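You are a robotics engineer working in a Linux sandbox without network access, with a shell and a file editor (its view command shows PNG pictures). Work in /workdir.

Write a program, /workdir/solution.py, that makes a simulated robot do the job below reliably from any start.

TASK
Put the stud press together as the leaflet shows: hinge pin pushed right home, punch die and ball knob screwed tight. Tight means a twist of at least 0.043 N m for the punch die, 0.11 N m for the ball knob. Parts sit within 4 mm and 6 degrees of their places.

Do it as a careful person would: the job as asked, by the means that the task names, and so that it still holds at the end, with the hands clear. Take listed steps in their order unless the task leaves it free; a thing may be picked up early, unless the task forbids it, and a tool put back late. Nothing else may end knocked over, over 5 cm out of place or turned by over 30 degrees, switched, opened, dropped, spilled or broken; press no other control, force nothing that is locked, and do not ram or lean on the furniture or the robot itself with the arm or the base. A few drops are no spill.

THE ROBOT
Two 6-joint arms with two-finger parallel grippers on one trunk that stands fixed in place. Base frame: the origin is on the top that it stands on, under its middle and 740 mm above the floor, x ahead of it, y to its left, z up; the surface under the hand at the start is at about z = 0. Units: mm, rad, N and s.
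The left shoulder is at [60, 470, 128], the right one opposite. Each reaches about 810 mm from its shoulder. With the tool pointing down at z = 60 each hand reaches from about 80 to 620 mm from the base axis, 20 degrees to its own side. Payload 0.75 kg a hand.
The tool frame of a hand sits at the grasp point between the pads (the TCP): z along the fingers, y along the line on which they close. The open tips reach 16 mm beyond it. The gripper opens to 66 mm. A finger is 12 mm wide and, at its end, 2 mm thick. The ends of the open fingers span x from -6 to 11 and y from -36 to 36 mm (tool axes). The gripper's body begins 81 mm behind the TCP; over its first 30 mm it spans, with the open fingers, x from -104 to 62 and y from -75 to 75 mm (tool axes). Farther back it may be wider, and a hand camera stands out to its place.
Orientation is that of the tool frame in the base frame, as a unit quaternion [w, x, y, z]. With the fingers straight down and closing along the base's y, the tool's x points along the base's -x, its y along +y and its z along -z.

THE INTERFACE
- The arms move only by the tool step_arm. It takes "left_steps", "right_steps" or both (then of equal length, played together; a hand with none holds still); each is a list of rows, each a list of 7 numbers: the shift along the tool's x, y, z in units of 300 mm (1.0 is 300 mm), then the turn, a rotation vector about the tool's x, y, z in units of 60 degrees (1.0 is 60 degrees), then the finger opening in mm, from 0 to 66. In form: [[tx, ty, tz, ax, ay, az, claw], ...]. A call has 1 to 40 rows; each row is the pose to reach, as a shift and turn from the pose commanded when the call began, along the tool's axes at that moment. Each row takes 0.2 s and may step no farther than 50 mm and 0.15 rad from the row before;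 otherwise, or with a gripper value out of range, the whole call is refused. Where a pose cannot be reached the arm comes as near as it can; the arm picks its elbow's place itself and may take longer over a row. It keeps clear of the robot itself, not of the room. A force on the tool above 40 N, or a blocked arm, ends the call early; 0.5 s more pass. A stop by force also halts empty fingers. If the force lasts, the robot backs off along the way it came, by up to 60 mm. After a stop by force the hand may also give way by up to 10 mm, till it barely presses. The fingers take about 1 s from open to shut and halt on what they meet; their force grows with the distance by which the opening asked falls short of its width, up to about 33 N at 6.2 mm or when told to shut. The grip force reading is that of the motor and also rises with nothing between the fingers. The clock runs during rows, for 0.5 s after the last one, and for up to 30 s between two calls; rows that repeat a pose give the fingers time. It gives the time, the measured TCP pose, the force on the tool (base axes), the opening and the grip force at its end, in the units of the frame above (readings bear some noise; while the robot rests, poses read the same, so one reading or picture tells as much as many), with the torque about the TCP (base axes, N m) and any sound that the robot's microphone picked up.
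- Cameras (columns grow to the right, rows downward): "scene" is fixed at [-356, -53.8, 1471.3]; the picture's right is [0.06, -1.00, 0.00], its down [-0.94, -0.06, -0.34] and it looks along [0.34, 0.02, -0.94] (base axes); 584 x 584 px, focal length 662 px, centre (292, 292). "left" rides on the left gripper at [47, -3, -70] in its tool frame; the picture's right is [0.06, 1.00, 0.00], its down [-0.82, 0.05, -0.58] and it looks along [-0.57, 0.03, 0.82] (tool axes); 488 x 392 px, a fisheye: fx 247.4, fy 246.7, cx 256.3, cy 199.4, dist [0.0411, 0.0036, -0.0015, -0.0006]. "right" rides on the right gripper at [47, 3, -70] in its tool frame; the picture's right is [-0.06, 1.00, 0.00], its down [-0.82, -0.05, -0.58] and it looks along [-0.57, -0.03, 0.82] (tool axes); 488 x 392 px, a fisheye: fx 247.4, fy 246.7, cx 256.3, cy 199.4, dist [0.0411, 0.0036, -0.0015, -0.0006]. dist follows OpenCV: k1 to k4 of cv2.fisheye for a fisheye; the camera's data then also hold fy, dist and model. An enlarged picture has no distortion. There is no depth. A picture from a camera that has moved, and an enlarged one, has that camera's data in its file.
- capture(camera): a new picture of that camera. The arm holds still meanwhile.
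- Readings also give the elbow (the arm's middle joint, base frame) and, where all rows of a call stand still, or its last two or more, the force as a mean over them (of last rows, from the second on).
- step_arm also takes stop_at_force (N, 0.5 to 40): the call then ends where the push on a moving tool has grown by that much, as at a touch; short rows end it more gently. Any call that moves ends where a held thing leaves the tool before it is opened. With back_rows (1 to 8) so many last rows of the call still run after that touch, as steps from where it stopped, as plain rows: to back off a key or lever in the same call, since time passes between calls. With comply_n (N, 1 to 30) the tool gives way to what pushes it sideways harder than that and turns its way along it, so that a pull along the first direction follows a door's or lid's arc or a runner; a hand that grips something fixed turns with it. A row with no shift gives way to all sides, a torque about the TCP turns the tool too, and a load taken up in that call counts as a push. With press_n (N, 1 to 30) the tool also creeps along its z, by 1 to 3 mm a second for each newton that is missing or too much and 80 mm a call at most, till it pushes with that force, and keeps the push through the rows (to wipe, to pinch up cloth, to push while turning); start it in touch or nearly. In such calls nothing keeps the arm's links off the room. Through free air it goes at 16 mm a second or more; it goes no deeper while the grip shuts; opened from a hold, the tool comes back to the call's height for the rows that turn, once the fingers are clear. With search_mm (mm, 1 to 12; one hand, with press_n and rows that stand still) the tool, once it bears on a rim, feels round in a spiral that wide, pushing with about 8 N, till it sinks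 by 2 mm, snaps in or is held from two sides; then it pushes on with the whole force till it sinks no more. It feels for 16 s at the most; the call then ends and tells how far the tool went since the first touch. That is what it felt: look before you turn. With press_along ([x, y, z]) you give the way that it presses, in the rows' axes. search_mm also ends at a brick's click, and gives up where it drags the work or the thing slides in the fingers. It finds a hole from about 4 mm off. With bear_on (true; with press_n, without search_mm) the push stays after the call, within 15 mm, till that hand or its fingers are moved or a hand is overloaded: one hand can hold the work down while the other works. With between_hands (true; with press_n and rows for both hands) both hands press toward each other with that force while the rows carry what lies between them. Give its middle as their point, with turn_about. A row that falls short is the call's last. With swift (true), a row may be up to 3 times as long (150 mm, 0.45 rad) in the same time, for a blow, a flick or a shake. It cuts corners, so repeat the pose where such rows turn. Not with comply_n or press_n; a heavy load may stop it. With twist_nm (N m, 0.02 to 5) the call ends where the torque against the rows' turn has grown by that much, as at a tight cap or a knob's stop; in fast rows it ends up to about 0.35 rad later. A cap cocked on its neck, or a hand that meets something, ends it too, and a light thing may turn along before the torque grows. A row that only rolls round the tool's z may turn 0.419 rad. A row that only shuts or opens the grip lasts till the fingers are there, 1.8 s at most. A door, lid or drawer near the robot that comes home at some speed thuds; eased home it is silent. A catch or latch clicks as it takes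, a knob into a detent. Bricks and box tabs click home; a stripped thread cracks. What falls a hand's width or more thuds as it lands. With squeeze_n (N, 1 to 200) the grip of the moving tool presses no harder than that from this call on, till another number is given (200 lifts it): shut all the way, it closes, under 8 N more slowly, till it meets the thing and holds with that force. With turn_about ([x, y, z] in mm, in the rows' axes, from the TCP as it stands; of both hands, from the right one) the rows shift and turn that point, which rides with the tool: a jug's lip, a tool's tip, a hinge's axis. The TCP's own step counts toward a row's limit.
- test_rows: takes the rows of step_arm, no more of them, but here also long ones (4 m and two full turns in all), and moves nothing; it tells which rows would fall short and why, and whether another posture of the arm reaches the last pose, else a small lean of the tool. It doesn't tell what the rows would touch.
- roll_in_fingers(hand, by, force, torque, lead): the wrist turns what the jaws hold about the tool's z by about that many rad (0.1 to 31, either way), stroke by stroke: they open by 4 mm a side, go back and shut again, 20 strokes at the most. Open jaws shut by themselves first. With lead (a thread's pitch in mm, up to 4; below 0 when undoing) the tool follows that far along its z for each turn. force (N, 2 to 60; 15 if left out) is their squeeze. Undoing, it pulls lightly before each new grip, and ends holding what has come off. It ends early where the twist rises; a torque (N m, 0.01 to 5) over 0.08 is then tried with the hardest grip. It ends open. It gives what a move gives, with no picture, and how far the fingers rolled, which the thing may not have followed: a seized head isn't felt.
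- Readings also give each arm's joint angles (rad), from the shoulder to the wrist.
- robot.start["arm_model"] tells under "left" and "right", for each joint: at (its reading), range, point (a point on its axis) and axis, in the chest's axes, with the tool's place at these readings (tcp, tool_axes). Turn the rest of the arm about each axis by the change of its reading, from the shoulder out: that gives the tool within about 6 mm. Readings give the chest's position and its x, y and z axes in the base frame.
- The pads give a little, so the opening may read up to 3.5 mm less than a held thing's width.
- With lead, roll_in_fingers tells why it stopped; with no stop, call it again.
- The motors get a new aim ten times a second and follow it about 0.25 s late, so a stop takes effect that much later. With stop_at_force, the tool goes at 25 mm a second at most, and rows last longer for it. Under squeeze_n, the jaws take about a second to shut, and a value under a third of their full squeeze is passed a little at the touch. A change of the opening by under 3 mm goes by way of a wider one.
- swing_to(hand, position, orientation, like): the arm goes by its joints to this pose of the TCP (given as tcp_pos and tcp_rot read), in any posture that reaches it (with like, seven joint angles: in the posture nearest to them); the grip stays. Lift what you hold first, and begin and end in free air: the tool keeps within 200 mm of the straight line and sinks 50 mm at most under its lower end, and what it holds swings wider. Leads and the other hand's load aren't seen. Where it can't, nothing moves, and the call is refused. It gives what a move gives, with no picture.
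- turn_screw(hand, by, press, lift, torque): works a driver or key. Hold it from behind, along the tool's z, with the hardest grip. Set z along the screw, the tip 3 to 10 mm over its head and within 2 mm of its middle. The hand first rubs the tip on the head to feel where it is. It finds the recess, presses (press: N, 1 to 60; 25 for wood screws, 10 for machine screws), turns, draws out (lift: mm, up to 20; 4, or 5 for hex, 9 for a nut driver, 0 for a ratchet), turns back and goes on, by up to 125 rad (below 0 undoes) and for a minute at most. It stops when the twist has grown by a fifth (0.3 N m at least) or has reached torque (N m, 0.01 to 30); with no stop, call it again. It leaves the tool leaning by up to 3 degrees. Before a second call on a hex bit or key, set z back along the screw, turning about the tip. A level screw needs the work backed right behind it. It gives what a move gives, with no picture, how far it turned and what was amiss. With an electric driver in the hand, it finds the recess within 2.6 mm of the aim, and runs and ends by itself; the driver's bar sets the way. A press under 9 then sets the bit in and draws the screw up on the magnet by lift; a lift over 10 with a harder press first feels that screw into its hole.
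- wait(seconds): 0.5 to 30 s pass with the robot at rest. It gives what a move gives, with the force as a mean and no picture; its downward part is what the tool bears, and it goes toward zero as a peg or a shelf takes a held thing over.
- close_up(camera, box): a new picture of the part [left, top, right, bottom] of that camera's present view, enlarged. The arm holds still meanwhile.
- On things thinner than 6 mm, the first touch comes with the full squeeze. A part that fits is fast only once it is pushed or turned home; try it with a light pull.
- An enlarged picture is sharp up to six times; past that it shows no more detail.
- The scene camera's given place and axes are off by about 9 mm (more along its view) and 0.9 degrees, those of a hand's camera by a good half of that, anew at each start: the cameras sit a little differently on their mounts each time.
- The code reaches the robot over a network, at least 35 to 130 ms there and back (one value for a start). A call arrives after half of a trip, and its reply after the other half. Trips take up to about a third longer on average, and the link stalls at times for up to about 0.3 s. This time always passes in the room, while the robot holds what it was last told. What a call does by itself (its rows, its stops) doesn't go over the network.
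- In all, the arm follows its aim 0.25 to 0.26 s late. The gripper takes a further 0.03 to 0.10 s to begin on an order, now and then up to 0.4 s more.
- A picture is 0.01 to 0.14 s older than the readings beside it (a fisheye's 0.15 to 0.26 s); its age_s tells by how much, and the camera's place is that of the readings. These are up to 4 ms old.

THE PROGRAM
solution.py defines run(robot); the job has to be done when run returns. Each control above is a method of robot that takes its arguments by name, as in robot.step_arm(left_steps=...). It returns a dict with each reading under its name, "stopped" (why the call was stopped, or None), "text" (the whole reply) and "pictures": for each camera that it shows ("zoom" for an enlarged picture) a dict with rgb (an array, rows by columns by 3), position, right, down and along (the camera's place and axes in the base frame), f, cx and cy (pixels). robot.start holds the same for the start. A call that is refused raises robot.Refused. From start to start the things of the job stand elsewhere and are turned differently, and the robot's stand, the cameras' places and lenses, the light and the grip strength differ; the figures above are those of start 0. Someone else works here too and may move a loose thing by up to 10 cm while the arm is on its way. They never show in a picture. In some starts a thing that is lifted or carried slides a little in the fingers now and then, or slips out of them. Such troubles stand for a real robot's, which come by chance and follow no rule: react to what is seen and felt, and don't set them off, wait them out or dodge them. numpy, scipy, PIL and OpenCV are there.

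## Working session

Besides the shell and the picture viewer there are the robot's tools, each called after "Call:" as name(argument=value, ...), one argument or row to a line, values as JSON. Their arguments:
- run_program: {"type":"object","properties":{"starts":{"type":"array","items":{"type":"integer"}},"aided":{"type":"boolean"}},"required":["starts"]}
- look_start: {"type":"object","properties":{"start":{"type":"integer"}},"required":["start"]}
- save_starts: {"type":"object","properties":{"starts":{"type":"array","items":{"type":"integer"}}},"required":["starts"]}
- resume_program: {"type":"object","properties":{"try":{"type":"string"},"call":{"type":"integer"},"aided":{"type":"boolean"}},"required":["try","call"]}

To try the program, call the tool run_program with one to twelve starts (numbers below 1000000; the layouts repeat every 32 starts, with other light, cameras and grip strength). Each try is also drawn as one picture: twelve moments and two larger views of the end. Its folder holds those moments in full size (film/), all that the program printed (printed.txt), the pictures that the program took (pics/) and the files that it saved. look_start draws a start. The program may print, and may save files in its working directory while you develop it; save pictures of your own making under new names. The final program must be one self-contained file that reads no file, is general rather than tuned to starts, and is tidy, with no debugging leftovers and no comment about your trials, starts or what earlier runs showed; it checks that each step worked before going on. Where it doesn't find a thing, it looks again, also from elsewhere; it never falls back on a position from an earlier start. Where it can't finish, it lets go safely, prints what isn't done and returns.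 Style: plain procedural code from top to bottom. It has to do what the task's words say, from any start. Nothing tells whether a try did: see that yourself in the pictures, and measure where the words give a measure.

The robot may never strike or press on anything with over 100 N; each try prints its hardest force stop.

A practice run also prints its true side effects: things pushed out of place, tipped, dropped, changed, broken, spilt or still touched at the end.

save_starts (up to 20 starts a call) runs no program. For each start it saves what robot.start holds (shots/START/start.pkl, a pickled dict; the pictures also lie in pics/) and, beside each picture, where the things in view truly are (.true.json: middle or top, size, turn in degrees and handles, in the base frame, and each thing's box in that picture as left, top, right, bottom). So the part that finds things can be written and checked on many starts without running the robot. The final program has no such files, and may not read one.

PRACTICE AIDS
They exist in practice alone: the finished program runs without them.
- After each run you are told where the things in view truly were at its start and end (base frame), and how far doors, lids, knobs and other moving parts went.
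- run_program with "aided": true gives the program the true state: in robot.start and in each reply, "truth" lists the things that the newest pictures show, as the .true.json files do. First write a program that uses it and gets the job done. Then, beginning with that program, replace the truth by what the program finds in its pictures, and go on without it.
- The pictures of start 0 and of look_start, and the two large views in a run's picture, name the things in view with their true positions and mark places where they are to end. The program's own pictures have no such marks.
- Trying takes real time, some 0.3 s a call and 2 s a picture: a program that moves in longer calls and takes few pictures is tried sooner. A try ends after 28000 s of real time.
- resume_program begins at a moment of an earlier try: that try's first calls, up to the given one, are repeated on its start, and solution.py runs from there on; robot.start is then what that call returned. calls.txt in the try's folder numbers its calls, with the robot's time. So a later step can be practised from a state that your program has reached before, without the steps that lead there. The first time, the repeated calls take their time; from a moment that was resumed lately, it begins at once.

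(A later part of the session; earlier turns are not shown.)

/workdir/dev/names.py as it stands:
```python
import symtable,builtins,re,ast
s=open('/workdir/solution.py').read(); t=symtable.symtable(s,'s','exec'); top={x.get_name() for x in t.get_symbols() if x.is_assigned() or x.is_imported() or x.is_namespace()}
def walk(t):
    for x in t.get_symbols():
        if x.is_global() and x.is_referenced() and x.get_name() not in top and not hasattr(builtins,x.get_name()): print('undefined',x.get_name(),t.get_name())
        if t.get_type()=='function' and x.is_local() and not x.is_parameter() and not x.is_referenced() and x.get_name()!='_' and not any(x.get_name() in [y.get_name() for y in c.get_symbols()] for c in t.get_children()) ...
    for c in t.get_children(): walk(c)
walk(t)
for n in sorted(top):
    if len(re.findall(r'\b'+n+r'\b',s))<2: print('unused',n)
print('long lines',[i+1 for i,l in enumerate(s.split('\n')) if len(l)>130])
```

```bash
cd /workdir && cat src/i_hold.py src/k_fetch.py | head -c 29500
```

```text
# ---------------------------------------------------------------- taking and holding

def grasps_at(poses, width, shorts, rooms=(14,), price=0.0, askew=(0,)):
    """Ways to take a part where it is so wide, from tool poses in its axes.

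    The TCP stays one of the `shorts` before the pose, and the fingers open by one of the `rooms` more than
    the width. The first of each is the best. Fingers that come in so many degrees `askew` turn the part square.
    """
    return [SimpleNamespace(pose=back(T @ turn(EX, angle * DEG), short), grip=inv(back(T, short)), width=width,
                            opening=min(width + room, 66), price=price + 5 * (short - shorts[0]) + 0.7 * (rooms[0] - room))
            for T in poses for short in shorts for room in rooms for angle in askew]


def across(height, leans):
    """Tool poses at that height on a round part's axis. A lean above 0 has the camera on its upper side."""
    return shift(0, 0, height) @ turn(EY, np.pi + np.asarray(leans) * DEG)


def endwise(height, asides=(0,), spins=(0,)):
    """Tool poses at that height on a round part's axis, with the fingers closing along that axis."""
    return [standing(0, 0, height, spin * DEG) @ aimed(EX, side * EY) @ shift(aside - PAD_X, 0, 0)
            for side in (-1, 1) for spin in spins for aside in asides]


def flat_on(x, y, course, leans):
    """Tool poses across the lever where its bar runs so many degrees off its x, from either face and either way round."""
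    return [standing(x, y, 0, (course + way) * DEG) @ turn(EX, face * DEG) @ turn(EY, lean * DEG)
            for face in (180, 0) for way in (0, 180) for lean in leans]


ALL_ROUND, SIDE_ON = np.arange(-165, 181, 15), np.array([60, 75, 90, 105, 120, -60, -75, -90, -105, -120])
OFF_MIDDLE = [(64, 0, 0), (116, 22, 30), (50, 0, 0)]

# For each part: the hand that puts it in and its squeeze (N), how far it may swivel between the pads,
# the gaps (mm along its way) at which that hand needs room, the grasps that suit its place,
# and others that serve to shift it first.
PARTS = {
    "cup": SimpleNamespace(
        hand="left", squeeze=200, swivel=0.03, gaps=(0, 22),
        fitting=grasps_at(across(25.3, [-50, -55]), 22, (11,)),
        shifting=grasps_at(across(22, ALL_ROUND), 22, (8, 10, 13), (14, 8))
        + grasps_at(endwise(14.4), 28.8, (9, 13), (14, 8), 20)),
    "spring": SimpleNamespace(
        hand="left", squeeze=200, swivel=0.012, gaps=(0, 15),
        fitting=grasps_at(across(23, [-30, -45, 30, 45]), 22, (9,))
        + grasps_at(across(19, [-60, -75, 60, 75]), 22, (8,), price=4),
        shifting=grasps_at(across(15, ALL_ROUND), 22, (7, 9, 13), (14, 8))
        + grasps_at(endwise(15), 30, (8, 13), (14, 8), 20)),
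    "ram": SimpleNamespace(
        hand="left", squeeze=200, swivel=0.1, gaps=(0, 45, 95),
        fitting=grasps_at(across(91.7, [-30, -45]), 27, (9,), (17,))
        + grasps_at(across(91.7, [30, 45]), 27, (9,), (17,), 8)
        + grasps_at(across(91.7, [-60]), 27, (8,), (17,), 4) + grasps_at(across(91.7, [60]), 27, (8,), (17,), 10),
        shifting=grasps_at(across(91.7, [0, -30, 30, -45, 45, -60, 60]), 27, (8,))
        + grasps_at(across(58, SIDE_ON), 16, (7, 9, 12), (14, 8))
        + grasps_at([*across(14, [135, -135]), *across(40, SIDE_ON), *across(76, SIDE_ON)], 16, (8, 12), price=8)),
    "punch": SimpleNamespace(
        hand="left", squeeze=20, swivel=0.03, gaps=(0, 14),
        fitting=grasps_at(across(18, [100, 105, 110]), 15, (9, 10.5, 12)),
        shifting=grasps_at(across(16, ALL_ROUND), 15, (10, 11.5, 13.5), (14, 9))
        + grasps_at(endwise(15.3, (-3, 0, 3)), 29.7, (10, 12), (14, 8), 30)),
    "lever": SimpleNamespace(
        hand="right", squeeze=200, swivel=0.1, gaps=(0, 28),
        fitting=grasps_at(flat_on(95, 10, 30, [0]), 20, (5, 8, 12), (16,)),
        shifting=grasps_at(flat_on(95, 10, 30, [0]), 20, (5, 8, 12), (16,))
        + grasps_at(flat_on(95, 10, 30, [-45, -25, 25, 45]), 20, (8, 12), (16, 9), 20)
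        + grasps_at([T for at in OFF_MIDDLE for T in flat_on(*at, [-45, -25, 0, 25, 45])], 19, (8, 12), price=25)
        + grasps_at([T for at in [(95, 10, 30), *OFF_MIDDLE] for T in flat_on(*at, [0])], 19, (7, 11), (16,), 30, (-22, 22))),
    "pin": SimpleNamespace(
        hand="left", squeeze=200, swivel=0.1, gaps=(8, 45),
        fitting=grasps_at(across(48, [75, 82, 90, 97, 105, 112]), 15.7, (6, 8, 9.5, 11), (13, 8)),
        shifting=grasps_at(across(47, SIDE_ON), 15.7, (7, 9.5, 11), (13, 8))
        + grasps_at([*across(12, SIDE_ON), *across(25, SIDE_ON)], 7.8, (10, 12), price=12)
        + grasps_at(endwise(47.4, (-3, 3), (0, 5)), 17.6, (19,), (12,), 18)),
    "knob": SimpleNamespace(
        hand="right", squeeze=24, swivel=0.002, gaps=(0, 30),
        fitting=grasps_at(across(0, [0]), 32, (3,), (18, 11)),
        shifting=grasps_at(across(0, ALL_ROUND), 32, (3, 9), (18, 10))),
}


def spins_of(name):
    """The turns about its own axis that leave a part as it is."""
    return np.eye(4)[None] if name == "lever" else SPINS


def drawn_back(name, gaps):
    """The shifts, in a part's axes, back along the way by which it goes to its place."""
    return shift(0, gaps, 0) if name == "lever" else shift(0, 0, gaps)


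def approach(tools):
    """Each tool pose with the poses that lead up to it."""
    return np.stack([tools, back(tools, 20), back(tools, 45)], 1)


def sunk_by(name, T):
    """How deep a part at T seems to lie in what is under it, up to 4 mm."""
    edges, rises = MODELS[name]["edges"], np.arange(0, 4.5, 0.5)
    edges = edges[np.abs(edges[:, 3:6] @ T[2, :3]) < 0.7]
    edges = edges[np.argsort(apply(T, edges[:, :3])[:, 2] - edges[:, 12])[:len(edges) // 2]]
    edges = edges[::len(edges) // 60 + 1]
    gaps = distance_to(obstacles([name], False), apply(moved(T, z=rises), edges[:, :3]).reshape(-1, 3), 20)
    return rises[np.argmin(np.sum(gaps.reshape(len(rises), -1) < edges[:, 12] - 0.2, 1))]


# The tool poses in which the fingers have shut on nothing.
misses = []


def rate_grasp(hand, name, T, grasp, skip=(), need=0.5):
    """The cost of taking a part at T in this way, and the best tool pose for it.

    Where a part seems sunk into what it lies on, the hand will seem so too.
    """
    tools = T @ spins_of(name) @ grasp.pose
    ways = approach(moved(tools, z=sunk_by(name, T)))
    cost = rate_poses(hand, ways, obstacles([name, *skip]), grasp.opening, want=8, need=need)
    for miss in misses:
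        apart = offset(miss, tools)
        cost += 25 * ramp(norm(apart[:, :3]), 30, 15) * ramp(norm(apart[:, 3:]), 45 * DEG, 10 * DEG)
    return cost.min() + grasp.price, tools[cost.argmin()]


def rate_place(hand, name, grip, width, gaps):
    """For each spin of a part held so: the tool poses at those gaps from its place, and their cost."""
    tools = place_of(name) @ spins_of(name)[:, None] @ drawn_back(name, np.array(gaps)) @ inv(grip)
    inside = {"ram": "spring", "punch": "ram", "knob": "lever"}.get(name)
    return tools, rate_poses(hand, tools, surroundings(hand, [name, inside]), width + 8, want=9, need=-2)


def wrong_face(name, grasp):
    """Tells whether a grasp has the lever from the face that the pin has to come from."""
    return name == "lever" and grasp.pose[2, 2] > 0


def choose_grasp(name, T):
    """The best way to take a part at T so that it can be put in its place: cost, tool pose and grasp."""
    part, best = PARTS[name], (np.inf, None, None)
    for grasp in sorted(part.fitting, key=lambda grasp: grasp.price):
        cost, tool = rate_grasp(part.hand, name, T, grasp) if grasp.price < best[0] else (np.inf, None)
        if cost < best[0] and not wrong_face(name, grasp):
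            cost += rate_place(part.hand, name, grasp.grip, grasp.width, part.gaps)[1].min()
        if cost < best[0]:
            best = cost, tool, grasp
    return best


def reach_in(hand, tool):
    """Brings the open fingers from just before a tool pose to it."""
    slide(hand, back(tool, 8), 10)
    settle(hand, back(tool, 8), 1.2, 3)
    slide(hand, tool, 4)
    settle(hand, tool, 1.0, 3)


def last_look(hand, name, tool, opening):
    """Stops just before a tool pose at a part, and corrects it by where the hand's own camera sees the part."""
    model, T = MODELS[name], world[name]
    travel(hand, back(tool, 45), opening=opening)
    settle(hand, back(tool, 45), 2.5, 2)
    view = zoom(hand, apply(T, model["middle"]), model["radius"] + 12)
    shifts = grid(7, 1, facing(camera_pose(view), T[:3, 3]))
    seen, share = home_in(name, [view], [T], shifts, np.diag([2.5, 2.5, 1.2, 0.004, 0.004, 0.03]) ** 2, slack=0.3)
    if share < (0.3 if name in mounted else 0.45):
        raise Setback(f"the {name} is not where it was")
    return seen @ inv(T) @ tool, seen


def take(hand, name, tool, grasp):
    """Takes a part at about this tool pose."""
    tool, world[name] = last_look(hand, name, tool, grasp.opening)
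    close_on(hand, name, tool, grasp)


def close_on(hand, name, tool, grasp):
    """Reaches in from just before a tool pose and closes the fingers on a part."""
    arm = arms[hand]
    arm.way_out, arm.wide = back(tool, 45), grasp.opening
    reach_in(hand, tool)
    miss = offset(np.eye(4), inv(tool_pose(hand)) @ tool)
    drive(hand, [], 0, rest=1, squeeze_n=PARTS[name].squeeze)
    if not -6 < arm.gap - grasp.width < 2.5:
        misses.append(tool)
        raise Setback(f"the fingers missed the {name}")
    arm.origin = world.pop(name)
    arm.grip = arm.sure_grip = nudge(np.eye(4), miss * (1, 0, 1, 0, 1, 0)) @ grasp.grip
    arm.held, arm.width, arm.way_out = name, arm.gap, None


def held_pose(hand):
    return tool_pose(hand) @ arms[hand].grip


def open_up(hand):
    """Takes the strain off the arm and opens the fingers."""
    arm = arms[hand]
    relax(hand)
    if arm.held:
        world[arm.held], arm.held = held_pose(hand), None
    arm.way_out = back(tool_pose(hand), 40)
    set_fingers(hand, arm.wide)


def withdraw(hand):
    """Goes back to where the hand was last in free air."""
    arm = arms[hand]
    way_out, arm.way_out = arm.way_out, None
    if way_out is not None:
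        slide(hand, way_out, 4 if arm.held else 8)


def let_go(hand):
    open_up(hand)
    withdraw(hand)


def anchored(views, name, askew=0.003):
    """The cameras' poses as the edges of a known thing in the views tell them, and how far off each may be."""
    T, doubt, cameras, slacks = world[name], np.diag([2.0] * 3 + [askew] * 3) ** 2, [], []
    for view in views:
        camera = camera_pose(view)
        aim = apply(camera, pixel_rays(view, np.array(view["rgb"].shape[1::-1]) / 2))
        seen, share = home_in(name, [view], [T], grid(4, 0.8, facing(camera, aim)), doubt, slack=0.01)
        sure = share > (0.3 if name == "lever" else 0.36) and norm((seen - T)[:3, 3]) < 3.8 + 1.7 * (share > 0.7)
        cameras.append(T @ inv(seen) @ camera if sure else camera)
        slacks.append(0.15 if sure else 1.5)
    return cameras, slacks


def anchors_for(name, views):
    """The cameras, anchored on the thing that a part goes on. Where that is the lever, notes how it has swung."""
    if name != "knob":
        return anchored(views, "frame")
    place = place_of("lever")
    T, share = home_in("lever", views, place @ SWAYS, grid(6, 1.3, place @ STUD), np.diag([1.0] * 3 + [0.03] * 3) ** 2)
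    if share > 0.3:
        world["lever"] = T
    return anchored(views, "lever")


def gauge(hand, views, swivel=None):
    """Measures in the views where the held part is, against the thing that it goes on. Returns the anchored cameras.

    One view leaves much in doubt, so it is weighed against the last grip that was known for sure.
    Near the spring, whose coils look like its tip, the ram keeps the height that was measured before.
    """
    arm, tool = arms[hand], tool_pose(hand)
    anchors, swivel = anchors_for(arm.held, views), swivel or PARTS[arm.held].swivel
    axes = carry(tool[:3, :3] @ (arm.sure_grip[:3, 3] - 6 * EZ)) @ np.kron(np.eye(2), tool[:3, :3])
    free = np.array([1, 1, 0.1 if arm.held == "ram" and held_pose(hand)[2, 3] < HEAD_TOP + 42 else 1, 1, 1, 1])
    doubt = axes @ np.diag([2.2, 1.3, 1.7, 0.002, swivel, 0.004]) ** 2 @ axes.T * np.outer(free, free)
    pivot, fits = tool @ shift(0, 0, 8), []
    for span, steps in ((4, (0, -1, 1)), (14, (0, -1, 1, -2, 2, -3.2, 3.2, -5, 5))):
        turns = turn(EY, 0.7 * swivel * np.array(steps if swivel > 0.01 else [0]))
        guesses = pivot @ turns @ inv(pivot) @ tool @ arm.sure_grip
        shifts = grid(span, 1.3, tool @ SIDEWAYS, (-3.9, -2.6, -1.3, 0, 1.3, 2.6, 3.9) if arm.held == "knob" else (-1.3, 0, 1.3))
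        fits.append(home_in(arm.held, views, guesses, shifts * free[:3], doubt * (span / 4) ** 2, *anchors))
        if fits[0][1] > 0.75:
            break
    shifted = fits[-1][1] > fits[0][1] + 0.1
    T, share = fits[-1 if shifted else 0]
    if share < 0.25:
        raise Setback(f"the {arm.held} cannot be made out in the fingers")
    arm.grip = inv(tool) @ T
    if len(views) > 1 or shifted and share > 0.7:
        arm.sure_grip = arm.grip
    return anchors


# ---------------------------------------------------------------- fetching the parts

# From how high, in degrees, some parts are best seen at their places.
VIEW_RISE = {"spring": (35, 55), "punch": (5, 30)}

# Where the lever may pass from hand to hand, and how the left hand then holds it.
MEETINGS = pose(p=[(260, -130, 330), (220, -170, 310), (290, -90, 340)])
EDGE_GRASPS = grasps_at([aimed(EY, side * EX, (54, 0, 0)) for side in (-1, 1)], 10, (0,), (24,))


def off_place(name, T):
    """How far a part at T is from its place: sideways, along its way there, and in tilt."""
    T = inv(place_of(name)) @ T
    if name == "lever":
        return norm(T[[0, 2], 3]), T[1, 3], norm(rotvec(T))
    return norm(T[:2, 3]), T[2, 3], np.arccos(np.clip(T[2, 2], -1, 1))


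def in_place(name, short=2.5):
    """Tells whether a part was last seen at its place, or at most so far short of it."""
    aside, gap, tilt = off_place(name, world[name]) if name in world else (np.inf,) * 3
    return aside < {"spring": 4, "pin": 4, "knob": 7}.get(name, 2.5) and -3.5 < gap < short and tilt < 6 * DEG


def inspect(name, T):
    """Looks closely for a part at its place or on its way in near T. Notes its pose, and tells whether it was there."""
    hand = PARTS[name].hand
    park(other(hand))
    views = two_views(hand, name, place_of(name), 25, VIEW_RISE.get(name, (15, 60)))
    anchors, place, gap = anchors_for(name, views), place_of(name), np.clip(off_place(name, T)[1], 0, 40)
    span, gap, tilt = (8, max(gap, 9), 0.002) if name == "knob" else (4, gap, 0.03)
    doubt, shifts = np.diag([2.5] * 3 + [tilt] * 3) ** 2, grid(span, 1.3, place, (-1, 0, 1) if name == "pin" else range(-3, 4))
    sways = SWAYS if name == "lever" else SWAYS[:1]
    fits = [home_in(name, views, place @ drawn_back(name, start) @ sways, shifts, doubt, *anchors)
            for start in (np.arange(0, gap + 7, 2.5) if name == "pin" else np.arange(0, gap + 4, 6))]
    T, share = max(fits, key=lambda fit: fit[1])
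    if share > min(SURE[name], 0.5):
        world[name] = T
    return share > min(SURE[name], 0.5)


def locate(name):
    """Makes sure where a part is, and searches for it if it has gone."""
    T = world[name] if name in world else mislaid[name]
    aside, gap, _ = off_place(name, T)
    if aside < 20 and -15 < gap < max(PARTS[name].gaps) + 15 and (inspect(name, T) or inspect(name, T)):
        return
    edges = MODELS[name]["edges"]
    resting_there = np.min(distance_to(obstacles([name], False), apply(T, edges[:, :3]), 30) - edges[:, 12]) < 7
    if not (resting_there and any(look_closely(name, T) for _ in range(2))):
        forget(name)
        seek(nearer_hand(T[:3, 3]), [name], T[:3, 3] * (1, 1, 0), anyhow=True)


def free_spots(name, hand, avoid):
    """Spots on the table with room round them, within reach of this hand and of the part's own."""
    spots = np.stack(np.meshgrid(np.arange(0, 400, 15), np.arange(-400, 400, 15), 10.0), -1).reshape(-1, 3)
    room = distance_to(obstacles([name, "table"]), spots, 200)
    if len(avoid):
        room = np.minimum(room, norm(spots[:, None] - avoid[::7]).min(1))
    room -= min(MODELS[name]["radius"], 90)
    cost = 30 * ramp(room, 70, 0) ** 2
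    for side in (hand, PARTS[name].hand):
        far = norm(spots[:, :2] - SHOULDER[side][:2])
        cost += 30 * ramp(far, 420, 680) ** 2 + 20 * ramp(far, 290, 150)
    chosen = []
    for i in np.argsort(cost):
        if room[i] > 15 and len(chosen) < 4 and all(norm(spots[i] - spots[k]) > 70 for k in chosen):
            chosen.append(i)
    return spots[chosen] * (1, 1, 0), cost[chosen]


def stations(name, hand, avoid=()):
    """Poses in which a part can be put down, and how hard it is to take it from each for its place."""
    yaws = turn(EZ, np.arange(0, 360, 45) * DEG)
    if name == "knob":
        rests = [(np.eye(4), 0)] + [(T @ turn(EY, tilt * DEG), tilt) for tilt in (20, 45, 90) for T in yaws[::2]]
        rests = [(moved(T, z=16), price) for T, price in rests]
    elif name in ("lever", "pin"):
        rests = [(T @ rest, 0) for rest in RESTS[name][0][:1] + FALLEN[name][:1] for T in yaws]
    else:
        rests = [(T @ FALLEN[name][0], 10) for T in yaws] + [(RESTS[name][0][0], 0)] * (name != "cup")
    found = [(moved(T, *spot_), price + 0.3 * cost) for spot_, cost in zip(*free_spots(name, hand, avoid)) for T, price in rests]
    if name == "punch" and "ram" in mounted:
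        found.append((world["ram"] @ shift(0, 0, 95.8) @ RESTS[name][0][0], -5))
    part = PARTS[name]
    usual = [grasp for grasp in part.fitting if grasp.opening == part.fitting[0].opening][::-2][:6]
    taking = [min(rate_grasp(part.hand, name, T, grasp)[0] for grasp in usual) for T, _ in found]
    return np.array([T for T, _ in found]), np.array([price for _, price in found]) + np.minimum(taking, 90)


def rate_stations(hand, name, grip, opening, places, prices):
    """The tool poses that put a part, held so, down at one of the stations, and the cost of each."""
    solids = surroundings(hand, [name, other(hand)])
    for count, rise in ((14, 0), (14, 3.5), (14, 7), (60, 3.5)):
        best = np.argsort(prices)[:count]
        tools = moved(places[best, None] @ spins_of(name) @ inv(grip), z=rise).reshape(-1, 4, 4)
        ways = np.stack([tools, moved(tools, z=25), back(tools, 40)], 1)
        cost = rate_poses(hand, ways, solids, opening, want=8, need=-1.5)
        if np.isfinite(cost).any():
            break
    return tools, cost + 5 * rise + np.repeat(prices[best], len(spins_of(name)))


def put_down(hand, places, prices):
    """Sets the held part down at the best of the stations."""
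    arm = arms[hand]
    tools, cost = rate_stations(hand, arm.held, arm.grip, arm.wide, places, prices)
    tool = tools[go_to_best(hand, moved(tools, z=25), cost)]
    arm.way_out = moved(tool, z=25)
    slide(hand, moved(tool, z=8), 6)
    settle(hand, moved(tool, z=8), 1.2, 3)
    if tool[2, 3] > 150:
        gauge(hand, [zoom(hand, held_pose(hand)[:3, 3] - 20 * EZ, 45)], 0.005)
        tool = moved(tool_pose(hand), *(places[np.argmax(places[:, 2, 3])] - held_pose(hand))[:3, 3])
        settle(hand, moved(tool, z=5), 1.0, 3)
        arm.wide = max(arm.wide, arm.width + 15)
    for _ in range(2):
        slide(hand, moved(tool, z=-1.5), 2)
        if tool_pose(hand)[2, 3] < tool[2, 3] + 1.2 or arm.force[2] > 12:
            break
    let_go(hand)


def lift(hand):
    """Lifts the held part clear; a pin that sticks in the frame is drawn out along its axis."""
    sticks = arms[hand].held == "pin" and off_place("pin", held_pose(hand))[0] < 5
    slide(hand, moved(tool_pose(hand), *32 * (place_of("pin")[:3, 2] if sticks else EZ)), 5)


def restage(name, avoid=(), need=0.5):
    """Shifts a part to where it is easier to take, out of the way of the points to avoid. Tells whether it could."""
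    T, plans = world[name], []
    for hand in HANDS:
        picks = [(*rate_grasp(hand, name, T, grasp, need=need), grasp) for grasp in PARTS[name].shifting]
        picks = sorted([pick for pick in picks if np.isfinite(pick[0])], key=lambda pick: pick[0])[:12]
        if picks:
            places, prices = stations(name, hand, avoid)
            for cost, tool, grasp in picks:
                cost += rate_stations(hand, name, grasp.grip, grasp.opening, places, prices)[1].min()
                plans.append((cost + link.dice.uniform(0, 3), hand, tool, grasp, places, prices))
    cost, hand, tool, grasp, places, prices = min(plans, key=lambda plan_: plan_[0], default=[np.inf] * 6)
    if np.isfinite(cost):
        park(other(hand))
        take(hand, name, tool, grasp)
        lift(hand)
        put_down(hand, places, prices)
        locate(name)
    return np.isfinite(cost)


def make_room(name, avoid=np.zeros((0, 3))):
    """Shifts the nearest loose neighbour of a part that the fingers cannot get at.

    Where that would not help, the fingertips wedge their way in beside the part.
    """
    T = world[name]
    hemmed = any(np.isfinite(rate_grasp(hand, name, T, grasp, LOOSE)[0]) for grasp in PARTS[name].shifting for hand in HANDS)
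    for apart, neighbour in sorted((norm((world[near] - T)[:2, 3]), near) for near in LOOSE
                                   if near in world and near not in mounted + [name]):
        if hemmed and apart < 160:
            locate(neighbour)
            if restage(neighbour, np.vstack([avoid, T[:3, 3] * (1, 1, 0) + grid(90, 6)])):
                return
    if not restage(name, avoid, -3):
        raise Setback(f"there is no way to take the {name}")


def stage(name):
    """Sees to it that a part, just located, lies where it can be taken for its place. Returns tool pose and grasp."""
    for limit in [42, 55] * (name != "lever") + [np.inf] * 3:
        cost, tool, grasp = choose_grasp(name, world[name])
        if cost < limit:
            return tool, grasp
        if not restage(name):
            if np.isfinite(cost):
                return tool, grasp
            make_room(name)
    raise Setback(f"the {name} could not be laid ready")


def pass_lever(giver, grasps, look):
    """Holds the lever out level, and lets the other hand take it by the handiest of the grasps."""
    taker, arm = other(giver), arms[giver]
    park(taker)
    poses = (MEETINGS[:, None, None] @ SPINS[:, None] @ turn(EX, [0, np.pi]) @ shift(-87, -16, 0)).reshape(-1, 4, 4)
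    costs = np.array([rate_poses(taker, approach(poses @ grasp.pose), obstacles(), grasp.opening) for grasp in grasps])
    tools = poses @ inv(arm.grip)
    best = go_to_best(giver, tools, costs.min(0) + rate_poses(giver, tools[:, None], obstacles(), load=load_of(giver)))
    settle(giver, tools[best], 2, 3)
    grasp, world["lever"] = grasps[costs[:, best].argmin()], held_pose(giver)
    tool = world["lever"] @ grasp.pose
    if look:
        take(taker, "lever", tool, grasp)
    else:
        travel(taker, back(tool, 45), opening=grasp.opening)
        close_on(taker, "lever", tool, grasp)
    arm.held, arms[taker].origin = None, arm.origin
    let_go(giver)


def turn_lever_over():
    """The left hand takes the lever from the right by its edge, and gives it back with its other face up."""
    grasps = [grasp for grasp in PARTS["lever"].fitting if not wrong_face("lever", grasp) and not grasp.price]
    grasp = min(grasps, key=lambda way: rate_place("right", "lever", way.grip, way.width, (0, 28))[1].min())
    pass_lever("right", EDGE_GRASPS, False)
    pass_lever("left", [grasp], True)
    park("left")


def fetch(name):
    """Takes up a part that has just been located, so that it can be put in its place. Tells in which hand."""
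    hand = PARTS[name].hand
    tool, grasp = stage(name)
    park(other(hand))
    take(hand, name, tool, grasp)
    lift(hand)
    if wrong_face(name, grasp):
        turn_lever_over()
    return hand


def clear_hands():
    """Backs both hands out of the work, puts down what they hold and parks them."""
    for hand, arm in arms.items():
        if not arm.held:
            set_fingers(hand, max(arm.opening, arm.wide))
        withdraw(hand)
    for hand in sorted(HANDS, key=lambda side: bool(arms[side].held)):
        if arms[hand].held:
            places, prices = stations(arms[hand].held, hand)
            origin = arms[hand].origin
            if arms[hand].held != "knob" and off_place(arms[hand].held, origin)[0] > 25:
                places, prices = np.array([origin, *places]), np.append(prices.min(initial=50) - 1, prices)
            put_down(hand, places, prices)
        park(hand)
```

```bash
cd /workdir; ls runs | tail -30; ls dev
```

```text
052_start109
052_start110
052_start111
052_start96
052_start98
052_start99
053_start16
053_start17
053_start18
053_start19
053_start20
053_start21
053_start22
053_start23
053_start24
053_start25
053_start26
053_start27
054_start130
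054_start140
054_start143
054_start37
054_start43
054_start45
054_start46
054_start48
054_start49
054_start50
054_start52
054_start58
all.py
build.py
chaos.py
core.py
ed.py
ends.sh
harness.py
last.sh
lib0.py
mc.py
mont.py
mv.py
names.py
old
pins.pkl
pintrial.py
plot.py
regauge.py
res.py
rolls.py
sh.sh
shares.py
stat.py
stiff.py
strokes.py
tools.py
tv.py
vw.py
```

```bash
cd /workdir && cat /tmp/tq.py; cat dev/harness.py; cat dev/all.py; ls runs/054_start46; head -c 1500 runs/054_start46/calls.txt
```

```text
import pickle,sys,numpy as np,glob
for d in sorted(glob.glob(f'/workdir/runs/{sys.argv[1]}_*')):
    f=open(d+'/moves.pkl','rb'); o=[]
    while 1:
        try: n,k,kw,r=pickle.load(f)
        except EOFError: break
        if kw.get('twist_nm')==0.12: o.append(f"{r['right_torque'][2]:.2f}/{r['left_torque'][2]:.2f}"); last=(r['left_finger_force'],r['left_finger_gap'],r['right_finger_force'])
    print(d[-8:],last,' '.join(o))

import sys,traceback
DEV=SimpleNamespace(n=0,t=0,truth={},last=None,t0=time.time(),depth=0,cps=0)
def fm(x):
    if isinstance(x,(float,np.floating)): return round(float(x),2)
    if isinstance(x,np.ndarray): return x.round(1).tolist() if x.size<8 else 'at'+str(x[:3,3].round(1).tolist()) if x.shape==(4,4) else f'<{x.shape}>'
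    if isinstance(x,(list,tuple)): return [fm(y) for y in x] if len(x)<14 else '<list>'
    if isinstance(x,dict): return '<d>'
    if isinstance(x,SimpleNamespace): return '<g>'
    if isinstance(x,np.bool_): return bool(x)
    return x
def log(*a):
    with open('log.txt','a') as f: print(f'[{DEV.n} {DEV.t:.0f}s]'+' '*DEV.depth,*[fm(x) for x in a],file=f)
NAMES={'stud press frame':'frame','cup die':'cup','return spring':'spring','press lever':'lever','hinge pin':'pin','punch die':'punch','ball knob':'knob','stud press leaflet':'leaflet'}
def _note(r):
    for t in r.get('truth') or []: DEV.truth[NAMES.get(t['name'],t['name'])]=t
    if 't' in r: DEV.t=r['t']
    DEV.last=r
def extra(r): return [l for l in r['text'].split('\n') if l and not l.strip().startswith(('stops so far','left_','right_','chest','t:','left joints','right joints'))]
class Proxy:
    def __init__(s,r): s.r=r; s.start=r.start; s.Refused=r.Refused; _note(r.start)
    def __getattr__(s,k):
        def f(**kw):
            if DEV.t>DEV.max_t: raise Abort('out of time')
            DEV.n+=1
            try: r=getattr(s.r,k)(**kw)
            except s.Refused as e: log('REFUSED',k,e,chain()); raise
            _note(r)
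            if 'left_tcp_pos' in r:
                with open('moves.pkl','ab') as f: pickle.dump((DEV.n,k,kw,{a:b for a,b in r.items() if a not in('pictures','truth','text')}),f)
            if k not in('capture','close_up') and (extra(r) or r.get('stopped')): log('   >',k,str({a:b for a,b in kw.items() if 'steps' not in a}),r.get('stopped'),str([x for x in extra(r) if not r.get('stopped') or r['stopped'][:30] not in x]))
            return r
        return f
def chain(): return '>'.join(f.name for f in traceback.extract_stack() if f.name in globals() and f.name not in('run','finish','assemble','chain','g'))
class Abort(BaseException): pass
DEV.max_setbacks=12; DEV.max_t=3000; DEV.setbacks=0
def _sb(s,m):
    Exception.__init__(s,m); log('!!! SETBACK',m,chain()); DEV.setbacks+=1
    if DEV.setbacks>=DEV.max_setbacks: raise Abort('too many setbacks')
Setback.__init__=_sb
_as_view=as_view
def as_view(hand,picture):
    v=_as_view(hand,picture); v['n']=DEV.n
    os.makedirs('views',exist_ok=True)
    pickle.dump(dict(v,rgb=picture['rgb'],truth=dict(DEV.truth),world=dict(world),arms={h:dict(vars(a)) for h,a in arms.items()}),open(f'views/{DEV.n:04d}.pkl','wb'))
    return v
def checkpoint(tag,**more):
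    pickle.dump(dict(n=DEV.n,arms={h:vars(a) for h,a in arms.items()},world=world,survey=vars(survey),truth=DEV.truth,more=more,mounted=list(mounted),mislaid=mislaid),open(f'cp_{tag}.pkl','wb')); log('CHECKPOINT',tag,'call',DEV.n,'real',round(time.time()-DEV.t0),'cpu',round(time.process_time()))
def restore(path):
    d=pickle.load(open(path,'rb')); DEV.n=d['n']; DEV.truth=d['truth']
    for h in HANDS: vars(arms[h]).update(d['arms'][h])
    world.clear(); world.update(d['world']); vars(survey).update(d['survey']); mounted[:]=d.get('mounted',[]); mislaid.update(d.get('mislaid',{}))
    return d['more']
def st(h,tag='',ref=None):
    a=arms[h]; T=tool_pose(h); F=world['frame']
    log(tag,h[0],'tcp(frame)',apply(inv(F),T[:3,3]).round(1),'lag',(offset(T,tool_pose(h,a.goal))*[1,1,1,57,57,57]).round(1),'F',(a.force@F[:3,:3]).round(1),'T',(a.torque@F[:3,:3]).round(2),'gap',a.gap,a.squeeze)
def true_frame():
    t=DEV.truth['frame']; return standing(*t['centre'][:2],0,(t['yaw']-90)*DEG)@inv(FRAME_MIDDLE)
def start(robot,cp=None):
    link.robot=Proxy(robot)
    if 'left_tcp_pos' in robot.start: take_readings(robot.start)
    S=pickle.load(open(os.path.dirname(cp)+'/lens.pkl','rb')) if cp else {h:{k:v for k,v in robot.start['pictures'][h].items() if k!='rgb'} for h in HANDS}
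    DEV.lens=S; pickle.dump(S,open('lens.pkl','wb'))
    if cp:
        m=restore(cp)
        if "left_tcp_pos" in robot.start: take_readings(robot.start)
        return m
    for h in HANDS: as_view(h,robot.start['pictures'][h])
def report(h):
    log(h,'offs',(arms[h].errors[JOINT_LINKS]*57.3).round(2),'mount',(arms[h].errors[-6:]*[1,1,1,57,57,57]).round(1),'frame err',(offset(true_frame(),world['frame'])[[0,1,5]]*[1,1,57]).round(1) if 'frame' in DEV.truth else '',str([(round(float(s['share']),2),round(float(s['misfit']),1)) for s in survey.sightings if s['hand']==h]))
def tr(n):
    if n not in DEV.truth or 'frame' not in DEV.truth: return ''
    t=DEV.truth[n]; return f"TRUE {t['centre']} in frame {apply(inv(true_frame()),t['centre']).round(1).tolist()} yaw {t['yaw']} tilt {t['tilt']}"
def rel(*names):
    link.robot.capture(camera='scene')
    for n in names: log('   ',n,tr(n))
def held(h):
    a=arms[h]
    if not a.held: return ''
    o=off_place(a.held,held_pose(h)); return f"{a.held} aside {o[0]:.1f} gap {o[1]:.1f} tilt {o[2]/DEG:.1f} lag {(offset(tool_pose(h),tool_pose(h,a.goal))[:3]@world['frame'][:3,:3]).round(1)} fingers {a.gap}"
def traced(name,after=lambda r,*a,**k: r,enter=False):
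    f=globals()[name]
    def g(*a,**k):
        if enter: log('>>',name,*[x for x in a if not isinstance(x,(np.ndarray,SimpleNamespace)) or getattr(x,'size',99)<4]); DEV.depth+=1
        try: r=f(*a,**k)
        finally: DEV.depth-=enter
        if after: log(name,after(r,*a,**k))
        return r
    globals()[name]=g
    for k_,v in STEPS.items():
        if v is f: STEPS[k_]=g
def where(n):
    if n not in world: return None
    o=off_place(n,world[n]) if n in PLACES else (99,0,0)
    return (apply(world[n],MODELS[n]['middle']),'z',world[n][:3,2].round(2).tolist(),f'aside {o[0]:.1f} gap {o[1]:.1f} tilt {o[2]/DEG:.1f}' if o[0]<25 else '',tr(n))
traced('spot',lambda r,n,*a,**k:str((n,[(round(float(x[1]),2),round(float(x[2]),2),apply(x[3],MODELS[n]['middle']).round().tolist()) for x in r[:2]])))
traced('look_closely',lambda r,n,*a:(n,r,where(n)))
traced('inspect',lambda r,n,*a:(n,r,where(n)))
traced('still_there',lambda r,n,*a:(n,r))
traced('search_frame',lambda r,*a:(r,round(float(survey.sightings[-1]['share']),2) if r else '',(world['frame']@PIVOT)[:2,3] if r else '',azimuth(world['frame'][:3,0])/DEG if r else ''))
traced('choose_grasp',lambda r,n,T:(n,r[0],(r[2].price,r[2].opening,'tool z',r[1][:3,2]) if r[2] else ''))
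traced('plan_frame',lambda r:(r[0],r[1]/DEG,r[2]))
traced('take',lambda r,h,*a:(arms[h].gap,arms[h].squeeze),True)
traced('gauge',lambda r,h,*a,**k:held(h))
traced('hover',lambda r,h,*a,**k:held(h))
traced('feed',lambda r,h,*a,**k:held(h))
traced('work_pin_in',lambda r,h,*a,**k:held(h))
traced('thread_in',lambda r,h,*a,**k:held(h),True)
traced('slot_lever',lambda r,h,*a,**k:held(h),True)
traced('roll',lambda r,h,a,*b,**k:(h,a,'q5',arms[h].q[5],'T',float(arms[h].torque@tool_pose(h)[:3,2]),'gap',arms[h].gap,arms[h].squeeze,'tcp',apply(inv(world['frame']),tool_pose(h)[:3,3])))
traced('gap_seen'); traced('ram_lift'); traced('show_hole',lambda r,h:r/DEG); traced('circle',lambda r,h,t,a,rad:(h,rad))
traced('find_hole',lambda r,*a:None if r is None else r.round(2).tolist())
for _n in 'make_room seek set_frame drag_frame turn_frame restage put_down locate screw_home clear_hands let_go bring fit_cup fit_spring fit_ram fit_punch fit_lever fit_pin fit_knob straighten_lever reach_for_knob'.split(): traced(_n,None,True)
def checkpointed(name,tag):
    f=globals()[name]
    def g(*a,**k):
        r=f(*a,**k); DEV.cps+=1; checkpoint(tag(*a)); return r
    globals()[name]=g
_look_round=look_round
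def look_round():
    first='leaflet' not in world; _look_round()
    if first: report('left'); report('right'); checkpoint('seen')
checkpointed('set_frame',lambda:'frame')
_note_frame=note_frame
def note_frame(T):
    _note_frame(T)
    if sys._getframe(1).f_code.co_name=='assemble': checkpoint(mounted[-1])
_home_in=home_in
def home_in(name,views,guesses,shifts,doubt,cameras=None,slack=1.0):
    T,sh=_home_in(name,views,guesses,shifts,doubt,cameras,slack)
    if len(views)<=2:
        log('     fit',name,[v['n'] for v in views],round(float(sh),2),'moved',(offset(guesses[0],T)*[1,1,1,57,57,57]).round(1))
        os.makedirs('fits',exist_ok=True)
        for v,c in zip(views,cameras or [camera_pose(v) for v in views]): cv2.imwrite(f'fits/{v["n"]:04d}_{name}.jpg',draw(v,c,[(MODELS[name],T)],1,scr=screens(v,[name])))
    return T,sh
_settle=settle
def settle(hand,target,within=0.8,tries=6,weights=(1,1,1),pivot=np.eye(4)):
    n=DEV.n; m0=offset(tool_pose(hand)@pivot,target@pivot); r=_settle(hand,target,within,tries,weights,pivot); m=offset(tool_pose(hand)@pivot,target@pivot)
    with open('settle.txt','a') as f: print(n,hand[0],within,tries,DEV.n-n,r,round(norm(m0[:3]*weights),1),round(norm(m[:3]*weights),1),arms[hand].drag.round(2),file=f)
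    return r
def whole(robot,cp=None):
    start(robot,cp)
    try: finish(robot)
    except Abort as e: log('ABORT',str(e)); print('ABORT',e); DEV.max_t=1e9
    except Exception: log(traceback.format_exc()); print(traceback.format_exc()[-300:])
    log('END',mounted,'real',round(time.time()-DEV.t0),'cpu',round(time.process_time())); rel(*PLACES)

def sway_(): return (inv(world['frame'])@place_of('knob'))[:3,3].round(1).tolist()
traced('anchors_for',lambda r,n,v:(n,r[1],sway_() if n in('knob',) else ''))
_swing=swing_straight
def swing_straight(h):
    log('swing from',sway_(),tr('knob'),'tcp',apply(inv(world['frame']),tool_pose(h)[:3,3])); _swing(h); link.robot.capture(camera='scene'); log('swung',tr('knob'),'tcp',apply(inv(world['frame']),tool_pose(h)[:3,3]))
traced('lever_sway',lambda r,h:(r,sway_(),tr('knob')))
traced('probe',lambda r,h,*a:(r,held(h)))
def run(robot): whole(robot)
calls.txt
cp_cup.pkl
cp_frame.pkl
cp_knob.pkl
cp_lever.pkl
cp_pin.pkl
cp_punch.pkl
cp_ram.pkl
cp_seen.pkl
cp_spring.pkl
film
film.png
fits
lens.pkl
log.txt
moves.pkl
pics
printed.txt
settle.txt
solution.py
views
1 2.8 s step_arm
2 6.2 s step_arm
3 6.2 s capture
4 14.6 s step_arm
5 14.6 s capture
6 23.4 s step_arm
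7 24.1 s step_arm
8 24.1 s capture
9 29.4 s step_arm
10 29.5 s capture
11 38.3 s step_arm
12 41.2 s step_arm
13 41.3 s capture
14 47.4 s step_arm
15 47.5 s capture
16 50.2 s step_arm
17 50.2 s capture
18 52.6 s step_arm
19 55.6 s step_arm
20 55.7 s capture
21 63.6 s step_arm
22 63.7 s capture
23 72.5 s step_arm
24 79.9 s step_arm
25 79.9 s capture
26 84.2 s step_arm
27 84.3 s capture
28 90.8 s step_arm
29 90.9 s capture
30 95.6 s step_arm
31 95.6 s capture
32 98.9 s step_arm
33 102.7 s step_arm
34 102.8 s capture
35 106.2 s step_arm
36 110.3 s step_arm
37 110.3 s capture
38 113.3 s step_arm
39 116.6 s step_arm
40 116.6 s close_up
41 119.2 s step_arm
42 119.2 s close_up
43 123.0 s step_arm
44 123.0 s close_up
45 142.4 s step_arm
46 142.5 s close_up
47 152.4 s step_arm
48 152.4 s close_up
49 157.9 s step_arm
50 161.0 s step_arm
51 161.1 s close_up
52 164.2 s step_arm
53 164.2 s close_up
54 167.7 s step_arm
55 167.7 s close_up
56 183.6 s step_arm
57 189.7 s step_arm
58 191.1 s step_arm
59 192.2 s step_arm
60 193.2 s step_arm
61 194.2 s step_arm
62 195.1 s step_arm
63 196.5 s step_arm
64 198.2 s step_arm
65 200.0 s step_arm
66 201.8 s step_arm
67 202.7 s step_arm
68 204.1 s step_arm
69 205.9 s step_arm
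70 208.3 s step_arm
71 208.3 s capture
72 212.8 s step_arm
73 218.8 s step_arm
74 219.8 s step_arm
75 221.2 s step_arm
76 222.2 s step_arm
77 223.1 s step_arm
78 224.1 s step_arm
```

```bash
cd /workdir && python3 /tmp/tq.py 054; python3 /tmp/tq.py 053; grep -n "SETBACK" runs/054_start46/log.txt; python3 dev/names.py | head -40
```

```text
start130 (17.5, 13.6, 23.3) 0.05/-0.06 0.11/-0.01 0.10/-0.06 0.19/0.06 0.19/0.10 0.25/0.06
start140 (18.6, 13.9, 31.4) 0.07/0.01 0.09/-0.05 0.09/-0.04 0.21/0.01 0.22/-0.25 0.17/-0.12
start143 (19.8, 11.4, 20.6) 0.07/0.04 0.11/0.01 0.09/0.00 -0.19/-0.08 -0.23/-0.06 -0.25/0.08
_start37 (21.1, 13.6, 33.6) 0.13/-0.11 0.11/0.08 0.12/-0.06 0.20/-0.10 0.25/-0.17 0.23/-0.20
_start43 (20.9, 13.8, 33.4) 0.13/-0.09 0.11/-0.02 0.13/-0.05 0.22/-0.31 0.21/-0.19 0.23/-0.08
_start45 (20.1, 13.7, 31.1) 0.10/0.01 0.12/-0.02 0.15/0.01 0.22/-0.11 0.24/-0.02 0.21/-0.27
_start46 (18.7, 13.7, 31.7) 0.14/0.11 0.12/-0.08 0.09/-0.02 0.16/-0.18 0.17/-0.09 0.18/-0.06 0.11/0.02 0.12/-0.21 0.16/-0.14 0.16/-0.21
_start48 (18.9, 13.8, 33.1) 0.21/-0.09 0.18/-0.02 0.16/0.09 0.20/-0.36 0.26/0.02 -0.18/0.12 0.18/-0.16 0.19/0.02 0.22/-0.17 0.24/-0.16
_start49 (17.9, 13.7, 23.4) 0.09/0.04 0.08/0.02 0.09/0.02 0.23/-0.16 0.16/0.06 0.17/-0.29
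_start50 (18.8, 13.8, 32.8) 0.10/-0.06 0.13/-0.05 0.13/-0.10 0.25/0.10 0.20/-0.17 0.21/0.07
_start52 (18.9, 13.7, 30.3) 0.08/0.06 0.13/0.07 0.09/0.06 0.24/-0.12 0.27/-0.16 0.17/-0.15
_start58 (20.6, 13.8, 20.9) 0.09/0.08 0.09/0.04 0.06/0.12 0.18/-0.13 0.19/-0.11 0.23/-0.08
137:[193 458s]  !!! SETBACK the ram slipped out of the left hand whole>fit_ram>fetch>lift>slide>drive>send>_sb
218:[290 638s]   !!! SETBACK the fingers missed the punch whole>fit_punch>fetch>take>close_on>_sb
285:[449 1035s]    !!! SETBACK the pin slipped out of the left hand whole>fit_lever>stage>restage>put_down>go_to_best>drive>send>_sb
unused local R shape
unused local one shape
unused local other shape
unused local along find_edges
unused local marks paced
unused local doubt find_leaflet
unused local lookup plan_search
unused local tilts near_poses
unused local rolls near_poses
unused local long near_poses
unused local heights spot
unused local solids go_and_see
unused local stand set_frame
unused local anchors inspect
unused local doubt inspect
unused local shifts inspect
unused local sways inspect
unused local usual stations
unused local T restage
unused local name way_ahead
unused local tools fit_pin
unused local m draw
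unused local r draw
unused campose
unused rect
unused sheet
unused st
unused toview
long lines [2888, 2894, 2900, 2905, 2919, 2927, 2932, 2943, 2944, 2947, 2958, 2961, 2965, 2969, 2975, 2983, 2986, 2993, 2997, 3008, 3009, 3013, 3023, 3026, 3047, 3051, 3052, 3065]Traceback (most recent call last):
  File "/tmp/tq.py", line 8, in <module>
    print(d[-8:],last,' '.join(o))
                 ^^^^
NameError: name 'last' is not defined. Did you mean: 'list'?
```

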